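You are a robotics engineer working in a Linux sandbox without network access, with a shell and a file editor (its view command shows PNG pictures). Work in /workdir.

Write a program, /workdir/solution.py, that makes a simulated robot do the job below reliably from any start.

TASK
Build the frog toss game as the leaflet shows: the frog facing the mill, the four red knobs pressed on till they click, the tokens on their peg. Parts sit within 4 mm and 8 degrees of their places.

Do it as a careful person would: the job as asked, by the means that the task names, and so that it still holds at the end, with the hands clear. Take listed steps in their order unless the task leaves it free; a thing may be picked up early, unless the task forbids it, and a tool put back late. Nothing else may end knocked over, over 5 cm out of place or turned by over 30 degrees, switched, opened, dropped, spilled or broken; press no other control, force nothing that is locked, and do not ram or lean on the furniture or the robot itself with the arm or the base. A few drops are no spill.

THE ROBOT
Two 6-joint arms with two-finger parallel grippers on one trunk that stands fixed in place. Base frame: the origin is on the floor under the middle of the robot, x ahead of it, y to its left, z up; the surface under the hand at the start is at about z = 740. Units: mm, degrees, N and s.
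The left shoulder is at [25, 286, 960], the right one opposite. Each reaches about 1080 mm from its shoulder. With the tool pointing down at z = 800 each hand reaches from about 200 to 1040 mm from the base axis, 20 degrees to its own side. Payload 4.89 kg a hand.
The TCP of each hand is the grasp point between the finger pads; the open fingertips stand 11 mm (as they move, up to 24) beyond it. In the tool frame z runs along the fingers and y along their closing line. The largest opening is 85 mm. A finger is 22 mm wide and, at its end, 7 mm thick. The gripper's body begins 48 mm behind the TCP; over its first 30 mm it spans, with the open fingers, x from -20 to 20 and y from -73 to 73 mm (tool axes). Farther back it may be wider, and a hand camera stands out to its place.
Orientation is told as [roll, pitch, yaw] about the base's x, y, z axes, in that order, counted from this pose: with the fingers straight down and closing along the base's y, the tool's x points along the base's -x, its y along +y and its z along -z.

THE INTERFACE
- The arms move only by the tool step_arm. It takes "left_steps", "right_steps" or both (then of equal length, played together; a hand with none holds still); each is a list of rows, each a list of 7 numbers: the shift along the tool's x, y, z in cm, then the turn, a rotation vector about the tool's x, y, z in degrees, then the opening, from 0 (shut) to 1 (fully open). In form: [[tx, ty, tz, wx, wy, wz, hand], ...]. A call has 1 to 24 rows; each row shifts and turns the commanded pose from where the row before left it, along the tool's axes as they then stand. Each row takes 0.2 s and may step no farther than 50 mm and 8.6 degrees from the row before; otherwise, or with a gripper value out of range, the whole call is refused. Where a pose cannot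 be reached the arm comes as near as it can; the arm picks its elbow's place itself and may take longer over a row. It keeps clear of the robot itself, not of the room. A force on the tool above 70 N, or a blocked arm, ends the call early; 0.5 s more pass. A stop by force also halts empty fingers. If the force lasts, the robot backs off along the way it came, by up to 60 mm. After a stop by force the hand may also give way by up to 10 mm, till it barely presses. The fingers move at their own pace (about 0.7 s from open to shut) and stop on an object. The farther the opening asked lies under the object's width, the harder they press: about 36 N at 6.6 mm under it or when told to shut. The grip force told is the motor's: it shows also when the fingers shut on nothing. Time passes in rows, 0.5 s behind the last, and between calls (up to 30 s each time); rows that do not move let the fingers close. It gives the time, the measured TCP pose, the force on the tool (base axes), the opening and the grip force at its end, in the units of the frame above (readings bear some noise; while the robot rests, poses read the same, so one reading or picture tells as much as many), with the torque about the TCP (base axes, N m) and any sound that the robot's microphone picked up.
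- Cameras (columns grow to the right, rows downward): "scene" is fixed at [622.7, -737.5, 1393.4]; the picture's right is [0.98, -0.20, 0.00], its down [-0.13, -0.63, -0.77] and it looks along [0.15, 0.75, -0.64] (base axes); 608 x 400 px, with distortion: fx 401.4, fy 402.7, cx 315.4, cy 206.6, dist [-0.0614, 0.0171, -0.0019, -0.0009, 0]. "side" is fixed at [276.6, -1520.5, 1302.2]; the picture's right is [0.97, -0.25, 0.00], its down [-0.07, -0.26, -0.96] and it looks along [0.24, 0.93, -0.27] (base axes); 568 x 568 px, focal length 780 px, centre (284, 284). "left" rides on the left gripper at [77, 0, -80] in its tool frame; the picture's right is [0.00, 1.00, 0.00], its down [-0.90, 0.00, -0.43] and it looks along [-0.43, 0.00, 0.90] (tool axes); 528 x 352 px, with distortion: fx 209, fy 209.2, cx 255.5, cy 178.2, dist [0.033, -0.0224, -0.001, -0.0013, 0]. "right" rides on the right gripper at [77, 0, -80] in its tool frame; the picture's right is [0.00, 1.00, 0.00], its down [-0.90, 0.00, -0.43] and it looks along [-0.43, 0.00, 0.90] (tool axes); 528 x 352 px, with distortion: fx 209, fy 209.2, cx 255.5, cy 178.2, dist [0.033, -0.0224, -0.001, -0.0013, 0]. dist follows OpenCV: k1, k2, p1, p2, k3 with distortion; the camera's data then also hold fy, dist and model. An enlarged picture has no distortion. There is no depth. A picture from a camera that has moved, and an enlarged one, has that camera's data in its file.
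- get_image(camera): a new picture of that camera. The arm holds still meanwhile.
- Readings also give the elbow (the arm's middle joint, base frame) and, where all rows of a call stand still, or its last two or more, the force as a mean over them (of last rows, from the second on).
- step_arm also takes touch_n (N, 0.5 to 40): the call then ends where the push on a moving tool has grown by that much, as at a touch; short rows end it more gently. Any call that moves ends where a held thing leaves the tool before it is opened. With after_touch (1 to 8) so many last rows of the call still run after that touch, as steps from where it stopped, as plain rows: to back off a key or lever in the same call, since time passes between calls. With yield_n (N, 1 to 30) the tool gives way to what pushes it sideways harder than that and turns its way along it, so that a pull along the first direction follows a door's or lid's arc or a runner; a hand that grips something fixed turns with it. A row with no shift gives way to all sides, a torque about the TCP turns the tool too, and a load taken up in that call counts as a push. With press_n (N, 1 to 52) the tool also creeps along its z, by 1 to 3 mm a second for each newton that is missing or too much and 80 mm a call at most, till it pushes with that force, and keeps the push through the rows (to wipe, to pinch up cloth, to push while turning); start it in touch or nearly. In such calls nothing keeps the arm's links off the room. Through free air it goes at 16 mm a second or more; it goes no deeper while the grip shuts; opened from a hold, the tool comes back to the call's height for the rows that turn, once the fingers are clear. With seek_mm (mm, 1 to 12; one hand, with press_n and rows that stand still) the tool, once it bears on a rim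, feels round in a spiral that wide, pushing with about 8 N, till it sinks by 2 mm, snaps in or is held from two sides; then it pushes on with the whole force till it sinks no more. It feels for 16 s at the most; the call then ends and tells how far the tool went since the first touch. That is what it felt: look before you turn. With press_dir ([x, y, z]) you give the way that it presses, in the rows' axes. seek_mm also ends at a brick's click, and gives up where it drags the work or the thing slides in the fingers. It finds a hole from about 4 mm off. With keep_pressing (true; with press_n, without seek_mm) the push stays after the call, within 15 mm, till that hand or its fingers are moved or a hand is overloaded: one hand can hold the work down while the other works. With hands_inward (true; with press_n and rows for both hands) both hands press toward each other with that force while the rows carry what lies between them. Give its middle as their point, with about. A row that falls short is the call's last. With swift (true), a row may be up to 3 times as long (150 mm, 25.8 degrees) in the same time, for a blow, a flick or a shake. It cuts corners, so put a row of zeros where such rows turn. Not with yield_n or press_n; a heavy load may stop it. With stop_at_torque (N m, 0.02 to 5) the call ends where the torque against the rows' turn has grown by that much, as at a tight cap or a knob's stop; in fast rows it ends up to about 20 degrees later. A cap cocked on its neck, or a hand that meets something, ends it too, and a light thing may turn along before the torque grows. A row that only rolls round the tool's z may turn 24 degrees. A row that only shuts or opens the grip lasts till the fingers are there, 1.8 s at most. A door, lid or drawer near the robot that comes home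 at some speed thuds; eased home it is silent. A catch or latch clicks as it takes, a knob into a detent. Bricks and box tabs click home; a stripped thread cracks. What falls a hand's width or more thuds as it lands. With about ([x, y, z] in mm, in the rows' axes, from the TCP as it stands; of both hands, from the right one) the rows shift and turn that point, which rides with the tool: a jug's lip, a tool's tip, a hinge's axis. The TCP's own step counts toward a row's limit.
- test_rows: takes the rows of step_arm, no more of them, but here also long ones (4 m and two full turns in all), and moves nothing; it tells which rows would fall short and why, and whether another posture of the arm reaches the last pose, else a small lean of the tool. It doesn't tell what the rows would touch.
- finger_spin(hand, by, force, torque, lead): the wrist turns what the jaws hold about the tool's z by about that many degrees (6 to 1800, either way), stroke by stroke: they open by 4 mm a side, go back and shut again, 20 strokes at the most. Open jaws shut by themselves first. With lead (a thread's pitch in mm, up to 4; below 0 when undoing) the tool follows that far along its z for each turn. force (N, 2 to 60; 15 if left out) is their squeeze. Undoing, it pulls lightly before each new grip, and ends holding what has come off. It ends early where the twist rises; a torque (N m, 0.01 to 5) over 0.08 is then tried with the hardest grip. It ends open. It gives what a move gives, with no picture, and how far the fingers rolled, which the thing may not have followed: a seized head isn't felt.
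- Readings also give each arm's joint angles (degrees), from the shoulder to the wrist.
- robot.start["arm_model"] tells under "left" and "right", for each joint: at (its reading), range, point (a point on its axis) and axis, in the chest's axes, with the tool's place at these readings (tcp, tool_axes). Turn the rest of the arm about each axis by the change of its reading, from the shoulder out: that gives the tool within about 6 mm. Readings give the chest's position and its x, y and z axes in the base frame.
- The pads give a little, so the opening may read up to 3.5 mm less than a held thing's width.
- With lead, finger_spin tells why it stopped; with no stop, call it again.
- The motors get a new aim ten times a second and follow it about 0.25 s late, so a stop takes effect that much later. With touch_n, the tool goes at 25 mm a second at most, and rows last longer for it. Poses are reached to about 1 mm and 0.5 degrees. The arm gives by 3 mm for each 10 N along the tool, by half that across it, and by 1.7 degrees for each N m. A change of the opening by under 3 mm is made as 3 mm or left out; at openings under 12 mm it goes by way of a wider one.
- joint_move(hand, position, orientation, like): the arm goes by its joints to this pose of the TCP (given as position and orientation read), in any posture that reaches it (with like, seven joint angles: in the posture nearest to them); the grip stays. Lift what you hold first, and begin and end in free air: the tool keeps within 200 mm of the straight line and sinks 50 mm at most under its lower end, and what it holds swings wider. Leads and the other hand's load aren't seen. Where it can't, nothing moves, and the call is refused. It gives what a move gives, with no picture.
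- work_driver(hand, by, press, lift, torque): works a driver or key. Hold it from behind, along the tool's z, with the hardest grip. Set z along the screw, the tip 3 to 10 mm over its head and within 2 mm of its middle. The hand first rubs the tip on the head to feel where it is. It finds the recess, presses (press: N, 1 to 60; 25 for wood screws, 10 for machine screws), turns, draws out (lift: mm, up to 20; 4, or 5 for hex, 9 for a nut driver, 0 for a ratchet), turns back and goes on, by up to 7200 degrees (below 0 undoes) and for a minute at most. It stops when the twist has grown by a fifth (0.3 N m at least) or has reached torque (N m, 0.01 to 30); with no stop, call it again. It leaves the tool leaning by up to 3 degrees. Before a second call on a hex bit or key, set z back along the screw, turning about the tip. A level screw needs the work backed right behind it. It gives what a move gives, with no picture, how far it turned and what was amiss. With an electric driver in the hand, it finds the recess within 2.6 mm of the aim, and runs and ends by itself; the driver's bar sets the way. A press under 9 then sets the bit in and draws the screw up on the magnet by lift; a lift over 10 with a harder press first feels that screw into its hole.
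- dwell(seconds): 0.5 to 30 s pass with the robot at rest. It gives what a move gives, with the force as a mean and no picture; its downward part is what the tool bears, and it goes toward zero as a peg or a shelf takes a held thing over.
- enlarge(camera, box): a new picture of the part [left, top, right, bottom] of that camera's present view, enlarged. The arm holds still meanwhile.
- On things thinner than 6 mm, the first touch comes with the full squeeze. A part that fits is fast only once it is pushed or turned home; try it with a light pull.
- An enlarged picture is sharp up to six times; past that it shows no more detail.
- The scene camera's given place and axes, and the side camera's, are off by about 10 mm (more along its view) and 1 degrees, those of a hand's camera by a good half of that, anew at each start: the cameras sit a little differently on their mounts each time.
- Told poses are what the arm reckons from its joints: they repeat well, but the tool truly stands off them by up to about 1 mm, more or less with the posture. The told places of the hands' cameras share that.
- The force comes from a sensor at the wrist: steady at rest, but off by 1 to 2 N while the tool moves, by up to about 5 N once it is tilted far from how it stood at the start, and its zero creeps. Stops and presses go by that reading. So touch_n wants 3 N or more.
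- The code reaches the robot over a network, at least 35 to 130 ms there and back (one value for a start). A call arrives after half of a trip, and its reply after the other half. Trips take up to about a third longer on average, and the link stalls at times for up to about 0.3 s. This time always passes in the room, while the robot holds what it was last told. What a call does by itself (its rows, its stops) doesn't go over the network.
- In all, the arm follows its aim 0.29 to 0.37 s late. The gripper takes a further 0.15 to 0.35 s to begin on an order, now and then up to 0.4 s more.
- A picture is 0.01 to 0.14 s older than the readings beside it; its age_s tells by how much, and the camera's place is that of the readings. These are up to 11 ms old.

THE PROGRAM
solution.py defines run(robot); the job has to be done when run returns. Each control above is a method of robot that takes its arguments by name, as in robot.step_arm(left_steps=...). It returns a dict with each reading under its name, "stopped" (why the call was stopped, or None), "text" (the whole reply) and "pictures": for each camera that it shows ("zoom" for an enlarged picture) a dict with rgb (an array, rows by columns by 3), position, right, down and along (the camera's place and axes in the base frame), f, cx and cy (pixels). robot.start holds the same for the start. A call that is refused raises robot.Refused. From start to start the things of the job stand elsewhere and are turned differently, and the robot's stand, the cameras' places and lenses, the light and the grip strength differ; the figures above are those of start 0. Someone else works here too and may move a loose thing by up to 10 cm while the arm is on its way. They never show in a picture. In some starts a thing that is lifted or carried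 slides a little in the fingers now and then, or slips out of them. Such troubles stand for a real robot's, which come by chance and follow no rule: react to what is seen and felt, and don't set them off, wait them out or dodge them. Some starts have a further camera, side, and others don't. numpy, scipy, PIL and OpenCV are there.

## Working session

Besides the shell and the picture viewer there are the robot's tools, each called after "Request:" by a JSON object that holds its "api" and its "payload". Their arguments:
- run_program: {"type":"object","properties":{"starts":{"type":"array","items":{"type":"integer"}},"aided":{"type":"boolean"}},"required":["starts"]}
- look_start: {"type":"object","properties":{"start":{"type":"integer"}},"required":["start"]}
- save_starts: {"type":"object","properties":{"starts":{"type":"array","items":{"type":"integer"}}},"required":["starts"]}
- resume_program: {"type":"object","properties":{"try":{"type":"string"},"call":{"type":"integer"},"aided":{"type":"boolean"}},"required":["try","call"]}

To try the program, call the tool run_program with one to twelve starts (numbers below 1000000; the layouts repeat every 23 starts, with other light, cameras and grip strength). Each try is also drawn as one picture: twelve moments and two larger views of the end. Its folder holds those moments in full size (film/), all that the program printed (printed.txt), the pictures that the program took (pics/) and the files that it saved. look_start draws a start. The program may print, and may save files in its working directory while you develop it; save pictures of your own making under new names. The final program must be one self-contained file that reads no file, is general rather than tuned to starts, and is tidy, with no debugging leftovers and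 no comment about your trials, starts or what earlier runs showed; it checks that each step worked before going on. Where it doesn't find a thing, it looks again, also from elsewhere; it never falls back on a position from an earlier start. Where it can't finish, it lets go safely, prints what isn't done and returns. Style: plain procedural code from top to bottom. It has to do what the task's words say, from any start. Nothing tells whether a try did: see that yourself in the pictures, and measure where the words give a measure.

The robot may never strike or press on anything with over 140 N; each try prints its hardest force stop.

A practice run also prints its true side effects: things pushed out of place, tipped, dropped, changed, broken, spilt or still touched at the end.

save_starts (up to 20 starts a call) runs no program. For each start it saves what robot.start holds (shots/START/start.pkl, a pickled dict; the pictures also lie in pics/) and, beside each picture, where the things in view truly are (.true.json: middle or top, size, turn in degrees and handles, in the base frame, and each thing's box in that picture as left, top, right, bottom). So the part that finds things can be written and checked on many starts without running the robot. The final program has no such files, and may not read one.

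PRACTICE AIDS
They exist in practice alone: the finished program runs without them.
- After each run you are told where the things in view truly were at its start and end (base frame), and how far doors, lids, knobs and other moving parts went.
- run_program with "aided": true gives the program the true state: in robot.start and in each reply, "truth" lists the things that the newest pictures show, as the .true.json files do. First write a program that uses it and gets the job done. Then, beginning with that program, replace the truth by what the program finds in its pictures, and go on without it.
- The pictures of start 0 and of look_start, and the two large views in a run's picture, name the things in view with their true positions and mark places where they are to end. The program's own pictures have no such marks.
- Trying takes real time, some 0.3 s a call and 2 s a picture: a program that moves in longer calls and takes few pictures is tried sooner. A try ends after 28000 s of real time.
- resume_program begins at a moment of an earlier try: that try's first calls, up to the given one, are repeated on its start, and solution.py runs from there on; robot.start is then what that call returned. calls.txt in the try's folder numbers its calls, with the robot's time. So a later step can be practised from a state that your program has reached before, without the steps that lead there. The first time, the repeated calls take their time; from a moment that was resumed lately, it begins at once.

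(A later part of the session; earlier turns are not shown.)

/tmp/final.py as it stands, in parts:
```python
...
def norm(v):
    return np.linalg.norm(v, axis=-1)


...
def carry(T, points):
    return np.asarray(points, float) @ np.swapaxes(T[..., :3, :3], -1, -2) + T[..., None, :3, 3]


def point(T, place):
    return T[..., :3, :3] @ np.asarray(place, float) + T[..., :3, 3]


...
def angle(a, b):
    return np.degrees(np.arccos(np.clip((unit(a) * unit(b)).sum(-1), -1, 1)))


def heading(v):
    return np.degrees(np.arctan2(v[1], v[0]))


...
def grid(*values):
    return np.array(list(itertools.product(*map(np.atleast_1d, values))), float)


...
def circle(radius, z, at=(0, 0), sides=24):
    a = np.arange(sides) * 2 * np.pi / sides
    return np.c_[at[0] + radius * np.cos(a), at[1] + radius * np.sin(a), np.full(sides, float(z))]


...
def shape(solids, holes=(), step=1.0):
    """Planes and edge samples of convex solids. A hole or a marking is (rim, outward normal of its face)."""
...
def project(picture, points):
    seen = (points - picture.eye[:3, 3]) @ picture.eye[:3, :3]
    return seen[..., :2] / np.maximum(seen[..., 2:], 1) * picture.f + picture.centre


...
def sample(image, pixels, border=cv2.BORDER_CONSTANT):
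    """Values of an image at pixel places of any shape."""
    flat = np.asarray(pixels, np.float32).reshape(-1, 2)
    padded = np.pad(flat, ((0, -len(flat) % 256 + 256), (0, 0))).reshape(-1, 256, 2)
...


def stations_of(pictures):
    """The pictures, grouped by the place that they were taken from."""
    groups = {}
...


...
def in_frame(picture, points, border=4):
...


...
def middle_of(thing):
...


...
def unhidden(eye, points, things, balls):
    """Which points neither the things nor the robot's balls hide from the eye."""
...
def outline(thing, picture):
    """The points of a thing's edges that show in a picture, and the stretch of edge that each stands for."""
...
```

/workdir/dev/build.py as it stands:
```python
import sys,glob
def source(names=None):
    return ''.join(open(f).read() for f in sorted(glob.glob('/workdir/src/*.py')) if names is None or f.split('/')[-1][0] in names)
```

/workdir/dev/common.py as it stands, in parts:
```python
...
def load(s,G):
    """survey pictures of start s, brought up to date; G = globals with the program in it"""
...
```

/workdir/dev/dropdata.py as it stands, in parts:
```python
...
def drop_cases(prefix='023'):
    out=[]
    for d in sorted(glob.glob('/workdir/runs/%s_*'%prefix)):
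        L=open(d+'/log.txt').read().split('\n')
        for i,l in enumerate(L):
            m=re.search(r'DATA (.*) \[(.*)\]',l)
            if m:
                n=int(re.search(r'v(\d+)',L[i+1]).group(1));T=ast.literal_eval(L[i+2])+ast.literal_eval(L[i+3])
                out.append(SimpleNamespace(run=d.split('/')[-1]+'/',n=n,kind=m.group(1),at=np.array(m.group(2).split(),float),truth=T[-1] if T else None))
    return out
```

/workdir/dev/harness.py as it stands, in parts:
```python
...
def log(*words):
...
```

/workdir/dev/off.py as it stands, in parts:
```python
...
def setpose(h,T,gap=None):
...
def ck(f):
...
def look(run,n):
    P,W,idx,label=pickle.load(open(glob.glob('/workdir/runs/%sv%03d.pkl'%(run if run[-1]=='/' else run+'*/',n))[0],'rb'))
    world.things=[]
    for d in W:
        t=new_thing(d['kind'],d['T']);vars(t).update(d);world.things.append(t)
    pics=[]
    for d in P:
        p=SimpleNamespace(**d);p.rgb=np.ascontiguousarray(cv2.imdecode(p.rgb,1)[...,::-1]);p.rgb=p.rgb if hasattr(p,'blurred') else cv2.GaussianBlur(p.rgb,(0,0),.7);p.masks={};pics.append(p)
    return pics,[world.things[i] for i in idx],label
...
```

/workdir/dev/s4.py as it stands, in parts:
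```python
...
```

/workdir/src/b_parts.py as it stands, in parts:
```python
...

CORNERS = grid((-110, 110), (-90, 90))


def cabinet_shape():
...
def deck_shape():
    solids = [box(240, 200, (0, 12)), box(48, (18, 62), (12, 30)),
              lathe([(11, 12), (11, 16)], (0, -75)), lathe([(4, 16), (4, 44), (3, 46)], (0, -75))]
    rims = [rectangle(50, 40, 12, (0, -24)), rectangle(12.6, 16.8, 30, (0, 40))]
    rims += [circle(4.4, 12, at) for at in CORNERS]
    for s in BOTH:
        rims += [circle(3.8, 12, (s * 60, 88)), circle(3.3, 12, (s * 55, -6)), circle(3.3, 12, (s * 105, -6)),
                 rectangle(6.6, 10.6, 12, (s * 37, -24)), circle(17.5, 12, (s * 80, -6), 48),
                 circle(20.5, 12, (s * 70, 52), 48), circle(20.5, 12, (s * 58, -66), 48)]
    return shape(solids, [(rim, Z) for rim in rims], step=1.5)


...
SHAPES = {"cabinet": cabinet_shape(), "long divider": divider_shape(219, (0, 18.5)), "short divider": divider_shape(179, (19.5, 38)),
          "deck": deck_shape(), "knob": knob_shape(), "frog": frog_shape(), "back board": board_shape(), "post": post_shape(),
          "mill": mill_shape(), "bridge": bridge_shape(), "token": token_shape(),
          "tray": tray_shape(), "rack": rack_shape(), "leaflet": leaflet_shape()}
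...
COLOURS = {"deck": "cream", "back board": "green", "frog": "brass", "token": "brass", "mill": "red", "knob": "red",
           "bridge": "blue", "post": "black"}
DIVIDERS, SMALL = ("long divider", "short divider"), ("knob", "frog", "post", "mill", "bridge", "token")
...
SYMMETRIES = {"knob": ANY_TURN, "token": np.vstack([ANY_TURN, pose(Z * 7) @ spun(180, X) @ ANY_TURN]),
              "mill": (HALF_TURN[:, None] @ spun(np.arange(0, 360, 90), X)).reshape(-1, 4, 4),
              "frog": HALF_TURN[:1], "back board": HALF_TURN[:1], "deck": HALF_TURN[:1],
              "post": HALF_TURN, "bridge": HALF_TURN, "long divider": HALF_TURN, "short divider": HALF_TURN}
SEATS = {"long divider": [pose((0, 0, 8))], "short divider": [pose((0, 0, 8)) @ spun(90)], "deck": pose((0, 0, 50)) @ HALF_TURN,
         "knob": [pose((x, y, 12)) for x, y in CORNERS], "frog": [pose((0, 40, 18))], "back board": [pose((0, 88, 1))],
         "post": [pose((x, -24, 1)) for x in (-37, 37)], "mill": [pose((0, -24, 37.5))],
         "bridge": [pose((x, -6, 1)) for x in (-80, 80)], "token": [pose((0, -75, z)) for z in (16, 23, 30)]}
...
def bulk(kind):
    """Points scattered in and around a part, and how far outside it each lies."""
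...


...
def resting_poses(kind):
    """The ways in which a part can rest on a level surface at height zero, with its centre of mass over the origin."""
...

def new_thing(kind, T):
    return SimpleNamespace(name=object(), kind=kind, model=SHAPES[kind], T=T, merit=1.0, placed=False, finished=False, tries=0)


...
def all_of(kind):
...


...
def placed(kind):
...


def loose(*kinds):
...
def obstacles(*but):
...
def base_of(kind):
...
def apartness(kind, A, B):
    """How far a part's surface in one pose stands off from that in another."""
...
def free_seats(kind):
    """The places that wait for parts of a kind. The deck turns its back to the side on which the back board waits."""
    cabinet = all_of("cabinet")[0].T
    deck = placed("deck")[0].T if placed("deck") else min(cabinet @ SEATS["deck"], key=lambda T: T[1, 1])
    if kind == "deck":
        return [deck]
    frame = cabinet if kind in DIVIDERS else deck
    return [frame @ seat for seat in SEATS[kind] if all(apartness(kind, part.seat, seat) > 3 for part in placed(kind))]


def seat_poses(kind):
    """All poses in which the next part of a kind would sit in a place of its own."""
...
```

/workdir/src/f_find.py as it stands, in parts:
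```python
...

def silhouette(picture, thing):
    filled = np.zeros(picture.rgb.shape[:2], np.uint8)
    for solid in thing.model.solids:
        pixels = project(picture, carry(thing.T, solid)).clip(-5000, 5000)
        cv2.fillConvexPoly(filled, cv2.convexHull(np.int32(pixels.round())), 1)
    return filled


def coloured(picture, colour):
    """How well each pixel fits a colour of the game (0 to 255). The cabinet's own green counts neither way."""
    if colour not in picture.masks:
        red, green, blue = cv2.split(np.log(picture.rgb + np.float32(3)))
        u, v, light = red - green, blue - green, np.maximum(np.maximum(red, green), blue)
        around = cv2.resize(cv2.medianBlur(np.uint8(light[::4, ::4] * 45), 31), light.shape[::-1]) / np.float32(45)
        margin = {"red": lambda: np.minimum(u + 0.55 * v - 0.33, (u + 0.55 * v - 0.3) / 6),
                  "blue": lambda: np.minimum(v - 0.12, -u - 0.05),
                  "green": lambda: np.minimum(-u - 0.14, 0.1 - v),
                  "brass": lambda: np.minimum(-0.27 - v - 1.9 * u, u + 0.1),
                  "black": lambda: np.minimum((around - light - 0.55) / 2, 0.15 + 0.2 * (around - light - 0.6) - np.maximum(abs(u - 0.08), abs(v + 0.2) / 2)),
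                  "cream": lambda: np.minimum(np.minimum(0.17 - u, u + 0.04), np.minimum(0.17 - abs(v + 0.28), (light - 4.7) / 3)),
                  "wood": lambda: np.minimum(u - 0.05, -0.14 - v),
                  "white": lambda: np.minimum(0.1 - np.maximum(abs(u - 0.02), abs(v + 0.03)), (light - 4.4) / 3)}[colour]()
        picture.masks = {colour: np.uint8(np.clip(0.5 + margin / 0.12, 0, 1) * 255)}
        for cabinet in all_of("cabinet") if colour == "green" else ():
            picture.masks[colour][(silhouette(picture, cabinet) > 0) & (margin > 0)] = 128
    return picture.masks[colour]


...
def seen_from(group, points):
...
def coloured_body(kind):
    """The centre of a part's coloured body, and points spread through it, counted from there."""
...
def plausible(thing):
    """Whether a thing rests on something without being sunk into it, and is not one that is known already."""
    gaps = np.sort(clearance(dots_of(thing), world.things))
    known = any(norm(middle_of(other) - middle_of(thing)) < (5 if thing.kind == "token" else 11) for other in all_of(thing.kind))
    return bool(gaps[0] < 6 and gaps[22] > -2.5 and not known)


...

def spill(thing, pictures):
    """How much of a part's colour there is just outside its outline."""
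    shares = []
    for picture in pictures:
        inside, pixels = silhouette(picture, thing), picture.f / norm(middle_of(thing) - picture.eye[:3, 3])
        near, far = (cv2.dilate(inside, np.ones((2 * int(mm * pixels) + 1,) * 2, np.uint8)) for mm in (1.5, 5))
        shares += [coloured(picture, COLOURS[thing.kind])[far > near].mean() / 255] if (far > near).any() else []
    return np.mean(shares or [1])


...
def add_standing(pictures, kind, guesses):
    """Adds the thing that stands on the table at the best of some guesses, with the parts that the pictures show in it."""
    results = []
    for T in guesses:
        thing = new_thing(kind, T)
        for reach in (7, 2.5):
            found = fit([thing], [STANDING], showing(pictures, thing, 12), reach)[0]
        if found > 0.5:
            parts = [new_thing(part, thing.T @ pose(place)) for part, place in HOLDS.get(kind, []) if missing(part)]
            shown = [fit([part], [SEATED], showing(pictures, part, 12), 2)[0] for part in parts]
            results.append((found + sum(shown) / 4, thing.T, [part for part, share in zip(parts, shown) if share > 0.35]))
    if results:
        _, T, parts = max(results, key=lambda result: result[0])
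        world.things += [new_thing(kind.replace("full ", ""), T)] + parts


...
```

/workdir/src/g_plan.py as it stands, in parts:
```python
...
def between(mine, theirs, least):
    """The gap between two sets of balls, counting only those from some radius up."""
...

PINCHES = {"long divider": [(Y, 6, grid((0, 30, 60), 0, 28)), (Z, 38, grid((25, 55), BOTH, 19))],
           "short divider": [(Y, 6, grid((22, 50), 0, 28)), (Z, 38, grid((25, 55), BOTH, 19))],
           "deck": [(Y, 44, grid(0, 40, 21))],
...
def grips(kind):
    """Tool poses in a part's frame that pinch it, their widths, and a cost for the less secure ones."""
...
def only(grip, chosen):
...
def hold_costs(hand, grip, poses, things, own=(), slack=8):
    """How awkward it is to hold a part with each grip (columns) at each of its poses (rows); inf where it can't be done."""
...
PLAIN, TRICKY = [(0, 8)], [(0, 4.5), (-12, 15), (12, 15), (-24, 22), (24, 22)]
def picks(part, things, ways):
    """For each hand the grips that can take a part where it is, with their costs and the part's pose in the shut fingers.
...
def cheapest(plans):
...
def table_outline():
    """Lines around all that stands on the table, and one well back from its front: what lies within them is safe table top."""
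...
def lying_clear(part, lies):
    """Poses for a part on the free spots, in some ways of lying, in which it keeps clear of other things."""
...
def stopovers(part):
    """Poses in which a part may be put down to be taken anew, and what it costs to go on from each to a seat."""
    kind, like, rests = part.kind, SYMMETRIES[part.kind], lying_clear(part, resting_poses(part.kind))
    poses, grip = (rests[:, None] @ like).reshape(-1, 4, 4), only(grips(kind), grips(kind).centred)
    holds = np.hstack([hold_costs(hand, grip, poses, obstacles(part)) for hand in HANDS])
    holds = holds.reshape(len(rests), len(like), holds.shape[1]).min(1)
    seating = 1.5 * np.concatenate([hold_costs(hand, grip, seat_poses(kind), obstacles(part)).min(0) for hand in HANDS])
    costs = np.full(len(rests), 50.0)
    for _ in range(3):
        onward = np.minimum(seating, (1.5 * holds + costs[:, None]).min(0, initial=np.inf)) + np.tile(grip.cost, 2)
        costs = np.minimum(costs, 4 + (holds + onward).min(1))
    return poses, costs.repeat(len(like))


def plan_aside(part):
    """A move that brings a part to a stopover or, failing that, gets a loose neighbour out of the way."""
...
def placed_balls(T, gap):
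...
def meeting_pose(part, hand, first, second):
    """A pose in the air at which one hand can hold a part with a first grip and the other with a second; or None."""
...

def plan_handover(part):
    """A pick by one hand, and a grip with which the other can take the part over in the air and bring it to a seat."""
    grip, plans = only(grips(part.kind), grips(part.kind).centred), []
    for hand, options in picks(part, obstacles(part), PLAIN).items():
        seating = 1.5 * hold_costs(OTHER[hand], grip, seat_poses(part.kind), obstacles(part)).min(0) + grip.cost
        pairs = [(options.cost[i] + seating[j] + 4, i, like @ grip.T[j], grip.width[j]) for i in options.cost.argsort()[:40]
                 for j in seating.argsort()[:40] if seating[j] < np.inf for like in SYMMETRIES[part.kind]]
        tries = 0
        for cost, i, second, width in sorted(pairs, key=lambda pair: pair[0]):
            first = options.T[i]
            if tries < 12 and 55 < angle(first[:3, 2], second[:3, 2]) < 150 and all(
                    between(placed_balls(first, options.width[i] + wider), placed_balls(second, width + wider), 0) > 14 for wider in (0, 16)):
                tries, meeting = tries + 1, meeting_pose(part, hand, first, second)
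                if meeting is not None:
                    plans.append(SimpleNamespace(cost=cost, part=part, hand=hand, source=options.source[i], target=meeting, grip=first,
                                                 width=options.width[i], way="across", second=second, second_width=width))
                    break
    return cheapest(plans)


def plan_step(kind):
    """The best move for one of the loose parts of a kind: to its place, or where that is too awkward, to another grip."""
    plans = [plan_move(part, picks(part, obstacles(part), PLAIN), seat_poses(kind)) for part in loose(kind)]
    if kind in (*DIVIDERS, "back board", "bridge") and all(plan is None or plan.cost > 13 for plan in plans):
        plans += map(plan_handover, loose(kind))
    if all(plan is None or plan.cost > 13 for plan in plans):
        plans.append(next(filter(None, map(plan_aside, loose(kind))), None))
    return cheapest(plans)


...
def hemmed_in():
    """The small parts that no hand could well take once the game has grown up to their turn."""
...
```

```bash
cd /workdir; export OMP_NUM_THREADS=1; python dev/s4.py 028_start79/ck1621.pkl "back board"; ls runs/02[1-3]*/ck114.pkl runs/01*/ck114.pkl 2>/dev/null | tr '\n' ' '; ls dev; cat dev/d7.py | head -30
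```

```text
[830.48   8.   744.  ] [[ 0.87  0.   -0.5 ]
 [ 0.5   0.    0.87]
 [ 0.   -1.    0.  ]]
{'left': (10, np.float64(2.0), array([80])), 'right': (4, np.float64(2.0), array([80]))}
{'left': (14, np.float64(2.0), array([80])), 'right': (5, np.float64(2.0), array([80]))}
left seat 532 0.4 [8]
right seat 490 0.4 [8]
plan_handover None 0.4s
plan_aside (np.float64(53.35910720007606), 'left', 'aside', np.int64(80)) 1.0s
runs/021_start60/ck114.pkl runs/021_start63/ck114.pkl runs/021_start64/ck114.pkl runs/021_start65/ck114.pkl runs/021_start66/ck114.pkl runs/021_start68/ck114.pkl runs/021_start69/ck114.pkl runs/022_start70/ck114.pkl runs/022_start72/ck114.pkl runs/022_start73/ck114.pkl L6.pkl
L6.pkl.m
L7.pkl
L7.pkl.m
L8.pkl
L8.pkl.m
S13.pkl
S23.pkl
S24.pkl
S25.pkl
S26.pkl
S27.pkl
S28.pkl
S29.pkl
S30.pkl
S31.pkl
S32.pkl
S33.pkl
S34.pkl
S36.pkl
S37.pkl
S38.pkl
S39.pkl
S40.pkl
S42.pkl
S44.pkl
S45.pkl
S48.pkl
S57.pkl
W23.pkl
W24.pkl
W25.pkl
W26.pkl
W27.pkl
W28.pkl
W29.pkl
W30.pkl
W31.pkl
W32.pkl
W33.pkl
W34.pkl
W36.pkl
W37.pkl
W38.pkl
W39.pkl
W40.pkl
W42.pkl
W44.pkl
W45.pkl
W48.pkl
W57.pkl
W60.pkl
W61.pkl
W63.pkl
W64.pkl
W65.pkl
W66.pkl
W67.pkl
W68.pkl
W69.pkl
__pycache__
a.png
all.sh
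b.png
ba.py
build.py
c.png
c1.py
c2.py
c3.py
c4.py
c5.py
c6.py
c7.py
c8.py
common.py
d1.py
d2.py
d3.py
d4.py
d5.py
d6.py
d7.py
d8.py
d9.py
dropdata.py
drops.py
f1.py
f2.py
f3.py
final.py
harness.py
kin.py
lib0.py
log.sh
m1.py
m2.py
m3.py
metro.py
o1.txt
o2.txt
off.py
p1.py
p2.py
q1.py
q2.py
q3.py
q4.py
q5.py
q6.py
q7.py
r1.py
r2.py
r3.py
r4.py
r5.py
r6.py
r7.py
r8.py
s1.py
s2.py
s3.py
s4.py
sheet.py
sol_drops.py
sol_main.py
t1.py
t2.py
t3.py
t4.py
t5.py
tab.py
v.py
"""finder test: d7.py "[surveys]" [v]; a number = old survey, a string = run prefix"""
exec(open('/workdir/dev/off.py').read())
V=len(sys.argv)>2
world.now={'time_s':0};world.held=dict.fromkeys(HANDS);world.mistakes=[];world.failed=[]
for s in eval(sys.argv[1]):
    if isinstance(s,str): L=look(s,1)[0];n=int(s.split('start')[1])
    else: L=load(s,globals());n=s
    TR=truth(n);world.things=[];t0=time.time()
    find_everything(L)
    print('start',s,'L%d'%(n%23),'%.0fs'%(time.time()-t0),'mem %.0f'%(resource.getrusage(0).ru_maxrss/1e3),'missing',[k for k in COUNTS if missing(k)]+[k for k in('leaflet','tray') if not all_of(k)],[(round(float(t.merit),2),round(float(t.spill),2),t.kind) for t in world.things if hasattr(t,'spill') and (t.merit<.95 or t.spill>.2)])
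    for t in world.things:
        c=[q for q in TR if q['kind']==t.kind]
        if not c: continue
        q=min(c,key=lambda q:norm(middle_of(t)-q['centre']));d=norm(middle_of(t)-q['centre']);tilt=angle(t.T[:3,2],Z);P=carry(t.T,t.model.corners)
        bad=(d>3 or (abs(tilt-q['tilt'])>4 and t.kind!='mill')) and not(t.kind=='knob' and d>15)
        if V or bad: print('    %-12s'%t.kind,middle_of(t).round(1),'d %.1f tilt %.0f/%s yaw %.0f/%s low %.1f'%(d,tilt,q['tilt'],heading(t.T[:3,0]),q['yaw'],P[:,2].min()),'<<<' if bad else '',flush=True)
    pickle.dump([(t.kind,t.T) for t in world.things],open('W%d.pkl'%n,'wb'));del L
```

```bash
cd /workdir; python - <<'E'
def sub(p,a,b):
    s=open(p).read();assert s.count(a)==1,(p,a,s.count(a));open(p,'w').write(s.replace(a,b))
s=open('src/g_plan.py').read()
a=s.index('def plan_handover');b=s.index('def plan_step')
s=s[:a]+'''def go_together(first, first_width, second, second_width):
    """Whether two hands can hold a part with these grips at once, and each can open."""
    return 55 < angle(first[:3, 2], second[:3, 2]) < 150 and all(
        between(placed_balls(first, first_width + wider), placed_balls(second, second_width + wider), 0) > 14 for wider in (16, 0))


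def plan_handover(part):
    """A pick by one hand, and a grip with which the other can take the part over in the air and bring it to a seat."""
    grip, plans = only(grips(part.kind), grips(part.kind).centred), []
    for hand, options in picks(part, obstacles(part), PLAIN).items():
        seating = 1.5 * hold_costs(OTHER[hand], grip, seat_poses(part.kind), obstacles(part)).min(0) + grip.cost
        seconds = [(seating[j], like @ grip.T[j], grip.width[j]) for j in seating.argsort() if seating[j] < np.inf
                   for like in SYMMETRIES[part.kind]]
        pairs = []
        for i in options.cost.argsort()[:20]:
            fitting = (second for second in seconds if go_together(options.T[i], options.width[i], *second[1:]))
            pairs += [(options.cost[i] + cost + 4, i, second, width) for cost, second, width in itertools.islice(fitting, 0, 12, 3)]
        for cost, i, second, width in sorted(pairs, key=lambda pair: pair[0])[:16]:
            meeting = meeting_pose(part, hand, options.T[i], second)
            if meeting is not None:
                plans.append(SimpleNamespace(cost=cost, part=part, hand=hand, source=options.source[i], target=meeting, grip=options.T[i],
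                                             width=options.width[i], way="across", second=second, second_width=width))
                break
    return cheapest(plans)


'''+s[b:]
open('src/g_plan.py','w').write(s)
sub('src/g_plan.py','''(Y, 6, grid((0, 30, 60), 0, 28)), (Z, 38, grid((25, 55), BOTH, 19))],''','''(Y, 6, grid((0, 30, 60, 90), 0, 28)), (Z, 38, grid((25, 55, 85), BOTH, 19))],''')
sub('src/g_plan.py','''(Y, 6, grid((22, 50), 0, 28)), (Z, 38, grid((25, 55), BOTH, 19))],''','''(Y, 6, grid((22, 50, 75), 0, 28)), (Z, 38, grid((25, 50, 75), BOTH, 19))],''')
# steadiness of stopovers
sub('src/b_parts.py','''def new_thing(kind, T):''','''def tipping_angle(kind, T):
    """By how many degrees a part can be tilted from a resting pose before it topples."""
    points, depth = bulk(kind)
    corners = carry(T, SHAPES[kind].corners)
    margin = -ConvexHull(corners[corners[:, 2] < 0.25, :2], qhull_options="QJ").equations[:, 2].max()
    return np.degrees(np.arctan2(margin, point(T, points[depth < 0].mean(0))[2]))


@functools.cache
def steady_poses(kind):
    """The resting poses in which a part may be left. A bridge stands on its pins."""
    return np.array([T for T in resting_poses(kind) if tipping_angle(kind, T) > 7 or kind == "bridge" and T[2, 2] > 0.99])


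def new_thing(kind, T):''')
sub('src/g_plan.py','lying_clear(part, resting_poses(part.kind))','lying_clear(part, steady_poses(part.kind))')
E
cat > dev/s5.py <<'E'
"""plan costs of whole layouts, for both ways round of the deck"""
exec(open('/workdir/dev/off.py').read())
import build
def simulate(n,flip):
    ck('021_start64/ck114.pkl');world.failed=[]
    for h in HANDS: setpose(h,PARKED[h],85)
    world.things=[new_thing(k,T) for k,T in pickle.load(open('/workdir/dev/W%d.pkl'%n,'rb'))];world.table=table_outline()
    cab=all_of('cabinet')[0].T;D=sorted(cab@SEATS['deck'],key=lambda T:T[1,1])[flip]
    global free_seats
    def free_seats(kind):
        if kind=='deck': return [D]
        return [(cab if kind in DIVIDERS else D)@s for s in SEATS[kind] if all(apartness(kind,p.seat,s)>3 for p in placed(kind))]
    out=[];total=0
    for part in hemmed_in():
        p=plan_aside(part)
        if p: part=p.part;part.T=p.target;out.append('room:'+part.kind)
    for kind in SEATS:
        for _ in range(9):
            if not loose(kind): break
            p=plan_step(kind)
            if p is None: out.append(kind+':NONE');world.things.remove(loose(kind)[0]);total+=50;continue
            if p.way=='aside': p.part.T=p.target;out.append('%s:aside%.0f'%(p.part.kind,p.cost));continue
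            T=p.target if p.way=='seat' else seat_poses(kind)[0]
            total+=p.cost
            if p.cost>7.5 or p.way!='seat': out.append('%s:%s%.0f'%(kind,p.way,p.cost))
            p.part.T=T;p.part.seat=inv(base_of(kind).T)@T;p.part.placed=p.part.finished=True
    print(n,'L%d'%(n%23),'deck yaw %.0f'%heading(D[:3,0]),'total %.0f'%total,*out,flush=True)
for n in eval(sys.argv[1]):
    W=pickle.load(open('/workdir/dev/W%d.pkl'%n,'rb'));yaw=heading([T for k,T in W if k=='cabinet'][0][:3,0])
    for flip in (0,1)[:1+(abs(abs(yaw)-90)<25)]: simulate(n,flip)
E
export OMP_NUM_THREADS=1; python dev/s4.py 028_start79/ck1621.pkl "back board";  python dev/s4.py 028_start77/ck311.pkl "short divider"
python dev/s5.py "[23,24,25,26,27,28,29,30,31,32,33,34]" > /tmp/a.txt 2>&1 & python dev/s5.py "[36,37,38,39,40,42,44,45,48,57,64,66]" > /tmp/b.txt 2>&1; wait; cat /tmp/a.txt /tmp/b.txt | cut -c1-200
```

```text
[830.48   8.   744.  ] [[ 0.87  0.   -0.5 ]
 [ 0.5   0.    0.87]
 [ 0.   -1.    0.  ]]
{'left': (10, np.float64(2.0), array([80])), 'right': (4, np.float64(2.0), array([80]))}
{'left': (14, np.float64(2.0), array([80])), 'right': (5, np.float64(2.0), array([80]))}
left seat 532 0.4 [8]
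right seat 490 0.4 [8]
plan_handover (np.float64(7.878595757768618), 'left', 'across', np.int64(80)) 1.0s
plan_aside (np.float64(53.35910720007606), 'left', 'aside', np.int64(80)) 0.2s
[789.31 358.29 757.42] [[-1.    0.06  0.04]
 [-0.08 -0.82 -0.56]
 [ 0.   -0.56  0.83]]
{}
{}
left seat 252 0.4 [6]
right seat 190 0.6 [6]
plan_handover None 0.1s
plan_aside None 0.5s
Still running in the background as job /tmp/bash_jobs.1000/65fa5f0dabba (pid 9626).
```

```bash
sleep 200; cat /tmp/a.txt /tmp/b.txt | cut -c1-200
```

```text
23 L0 deck yaw 99 total 41 knob:aside14
23 L0 deck yaw -81 total 42 knob:aside14
24 L1 deck yaw 93 total 55 knob:aside14
24 L1 deck yaw -87 total 55 knob:aside14
25 L2 deck yaw -173 total 55 room:knob post:aside12 bridge:across7 bridge:aside7
26 L3 deck yaw -94 total 45 knob:seat10
26 L3 deck yaw 86 total 45 knob:seat10
27 L4 deck yaw -161 total 41
28 L5 deck yaw -167 total 51 knob:aside14
29 L6 deck yaw -107 total 42
29 L6 deck yaw 73 total 42
30 L7 deck yaw -91 total 50
30 L7 deck yaw 89 total 51
31 L8 deck yaw -169 total 54 knob:aside14 frog:aside18 frog:aside8 bridge:across8
36 L13 deck yaw 175 total 45 knob:aside14 frog:aside22 frog:aside13 post:aside29 post:aside18 post:seat8
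37 L14 deck yaw -118 total 49 knob:aside15
38 L15 deck yaw 98 total 36 knob:aside8 post:aside35 post:aside23 post:aside11
38 L15 deck yaw -82 total 46 post:aside30 post:aside18 post:seat8
39 L16 deck yaw 159 total 54 knob:seat8 bridge:aside10
40 L17 deck yaw 178 total 45 frog:aside8 post:aside12 bridge:across7
42 L19 deck yaw 165 total 51 knob:aside15
44 L21 deck yaw 159 total 44 room:post
45 L22 deck yaw 177 total 50 knob:aside15 knob:aside16 frog:aside7 post:aside12 bridge:across6
48 L2 deck yaw -173 total 55 room:knob post:aside12 bridge:across7 bridge:aside7
```

```bash
cd /workdir; python - <<'E'
def sub(p,a,b):
    s=open(p).read();assert s.count(a)==1,(p,a,s.count(a));open(p,'w').write(s.replace(a,b))
sub('src/b_parts.py','''    """The places that wait for parts of a kind. The deck turns its back to the side on which the back board waits."""''',
 '''    """The places that wait for parts of a kind. The deck turns its back to the right, where the back board waits, or to the far side."""''')
sub('src/b_parts.py','key=lambda T: T[1, 1])','key=lambda T: T[1, 1] - 0.3 * T[0, 1])')
sub('src/b_parts.py','''CORNERS = grid((-110, 110), (-90, 90))
''','''CORNERS = grid((-110, 110), (-90, 90))
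RINGS = [(-70, 52), (70, 52), (-58, -66), (58, -66)]
''')
sub('src/b_parts.py','''    rims += [circle(4.4, 12, at) for at in CORNERS]
''','''    rims += [circle(4.4, 12, at) for at in CORNERS] + [circle(20.5, 12, at, 48) for at in RINGS]
''')
sub('src/b_parts.py',''', circle(17.5, 12, (s * 80, -6), 48),
                 circle(20.5, 12, (s * 70, 52), 48), circle(20.5, 12, (s * 58, -66), 48)]''',''', circle(17.5, 12, (s * 80, -6), 48)]''')
f='src/f_find.py'
sub(f,'''def silhouette(picture, thing):
    filled = np.zeros(picture.rgb.shape[:2], np.uint8)
    for solid in thing.model.solids:
        pixels = project(picture, carry(thing.T, solid)).clip(-5000, 5000)
        cv2.fillConvexPoly(filled, cv2.convexHull(np.int32(pixels.round())), 1)
    return filled
''','''def solids_of(thing):
    return [carry(thing.T, solid) for solid in thing.model.solids]


def silhouette(picture, solids):
    filled = np.zeros(picture.rgb.shape[:2], np.uint8)
    for solid in solids:
        if ((solid - picture.eye[:3, 3]) @ picture.eye[:3, 2]).min() > 1:
            cv2.fillConvexPoly(filled, cv2.convexHull(np.int32(project(picture, solid).clip(-5000, 5000).round())), 1)
    return filled


def accounted_for(colour):
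    """Solids that are known to have a colour: the green cabinet, the deck's red rings, and parts that are set."""
    owners = [thing for thing in world.things if thing.placed and COLOURS.get(thing.kind) == colour]
    rings = [carry(deck.T, circle(25, 12, at)) for deck in all_of("deck") for at in RINGS]
    return sum(map(solids_of, owners + all_of("cabinet") * (colour == "green")), rings * (colour == "red"))
''')
sub(f,'''The cabinet's own green counts neither way."""''','''Colour that is accounted for counts neither way."""''')
sub(f,'''        for cabinet in all_of("cabinet") if colour == "green" else ():
            picture.masks[colour][(silhouette(picture, cabinet) > 0) & (margin > 0)] = 128
''','''        picture.masks[colour][(silhouette(picture, accounted_for(colour)) > 0) & (margin > 0)] = 128
''')
sub(f,'''def spill(thing, pictures):
    """How much of a part's colour there is just outside its outline."""
    shares = []
    for picture in pictures:
        inside, pixels = silhouette(picture, thing), picture.f / norm(middle_of(thing) - picture.eye[:3, 3])
''','''def filling(thing, pictures):
    """How much of a part's colour there is on those points of its body that nothing hides."""
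    centre, body = coloured_body(thing.kind)
    points, values = carry(thing.T, centre + 0.85 * body[:150]), [[0]]
    for picture in pictures:
        seen = in_frame(picture, points, 1) & unhidden(picture.eye[:3, 3], points, obstacles(thing), picture.balls)
        values.append(sample(coloured(picture, COLOURS[thing.kind]), project(picture, points[seen])))
    return np.concatenate(values).mean() / 255


def spill(thing, pictures):
    """How much of a part's colour there is just outside its outline."""
    shares = []
    for picture in pictures:
        inside, pixels = silhouette(picture, solids_of(thing)), picture.f / norm(middle_of(thing) - picture.eye[:3, 3])
''')
sub(f,'''    return bool(gaps[0] < 6 and''','''    return bool(gaps[0] < max(6, thing.model.radius / 8) and''')
sub(f,'''        if found > 0.5:
            parts =''','''        if found > 0.5 and sum(seen_from(group, middle_of(thing)[None])[0] for group in stations_of(pictures)) > 1:
            parts =''')
E
cat > dev/s6.py <<'E'
"""colour on and around the parts in hover pictures"""
exec(open('/workdir/dev/off.py').read())
import re
for d in sorted(glob.glob('/workdir/runs/'+sys.argv[1])):
    L=open(d+'/log.txt').read()
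    for m in re.finditer(r'hover (.*?) (left|right) found (\S+).*\n\s*\(v(\d+):.*\n(.*)',L):
        if m[1] in DIVIDERS: continue
        pics,(t,),_=look(d+'/',int(m[4]))
        print(d[-11:],'v'+m[4],m[1].replace(' ','_'),m[3],'fill %.2f spill %.2f'%(filling(t,pics),spill(t,pics)),'|',' '.join(m[5].split()[1:6]),flush=True)
E
export OMP_NUM_THREADS=1; python dev/s6.py "028_start7[89]" > /tmp/c.txt 2>&1; python dev/s6.py "02[12]_start*" >> /tmp/c.txt 2>&1; grep -c . /tmp/c.txt; grep " knob " /tmp/c.txt | grep 028_ | cut -c10-; python - <<'E'
import collections,numpy as np
D=collections.defaultdict(list)
for l in open('/tmp/c.txt'):
    w=l.split()
    if len(w)>12 and w[9]=='shut' and abs(float(w[11])-float(w[13]))<2: D[w[2]].append((float(w[3]),float(w[5]),float(w[7]),float(w[5])-float(w[7])))
for k,v in D.items():
    v=np.array(v);print(k,len(v),'found min %.2f fill min %.2f spill max %.2f diff'%(v[:,0].min(),v[:,1].min(),v[:,2].max()),np.sort(v[:,3])[:4].round(2))
E
```

```text
11
```

```bash
cd /workdir; ls; wc -l src/*.py; cat /tmp/c.txt | head -30; grep -c . /tmp/a.txt /tmp/b.txt; grep NONE /tmp/a.txt /tmp/b.txt | head; ps aux | grep python | head
```

```text
bak
dev
m.png
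m2.png
pics
runs
shots
solution.py
src
start0
tab.py
   184 src/a_base.py
   233 src/b_parts.py
   121 src/c_arm.py
   119 src/d_eye.py
   157 src/e_fit.py
   487 src/f_find.py
   291 src/g_plan.py
   458 src/h_act.py
   159 src/i_task.py
  2209 total
Traceback (most recent call last):
  File "/workdir/dev/s6.py", line 8, in <module>
    pics,(t,),_=look(d+'/',int(m[4]))
                ~~~~^^^^^^^^^^^^^^^^^
  File "<string>", line 14, in look
IndexError: list index out of range
Traceback (most recent call last):
  File "/workdir/dev/s6.py", line 5, in <module>
    L=open(d+'/log.txt').read()
      ~~~~^^^^^^^^^^^^^^
FileNotFoundError: [Errno 2] No such file or directory: '/workdir/runs/021_start58/log.txt'
/tmp/a.txt:20
/tmp/b.txt:14
agent    10156  0.0  0.0   4320  2652 ?        S    09:52   0:00 grep python
```

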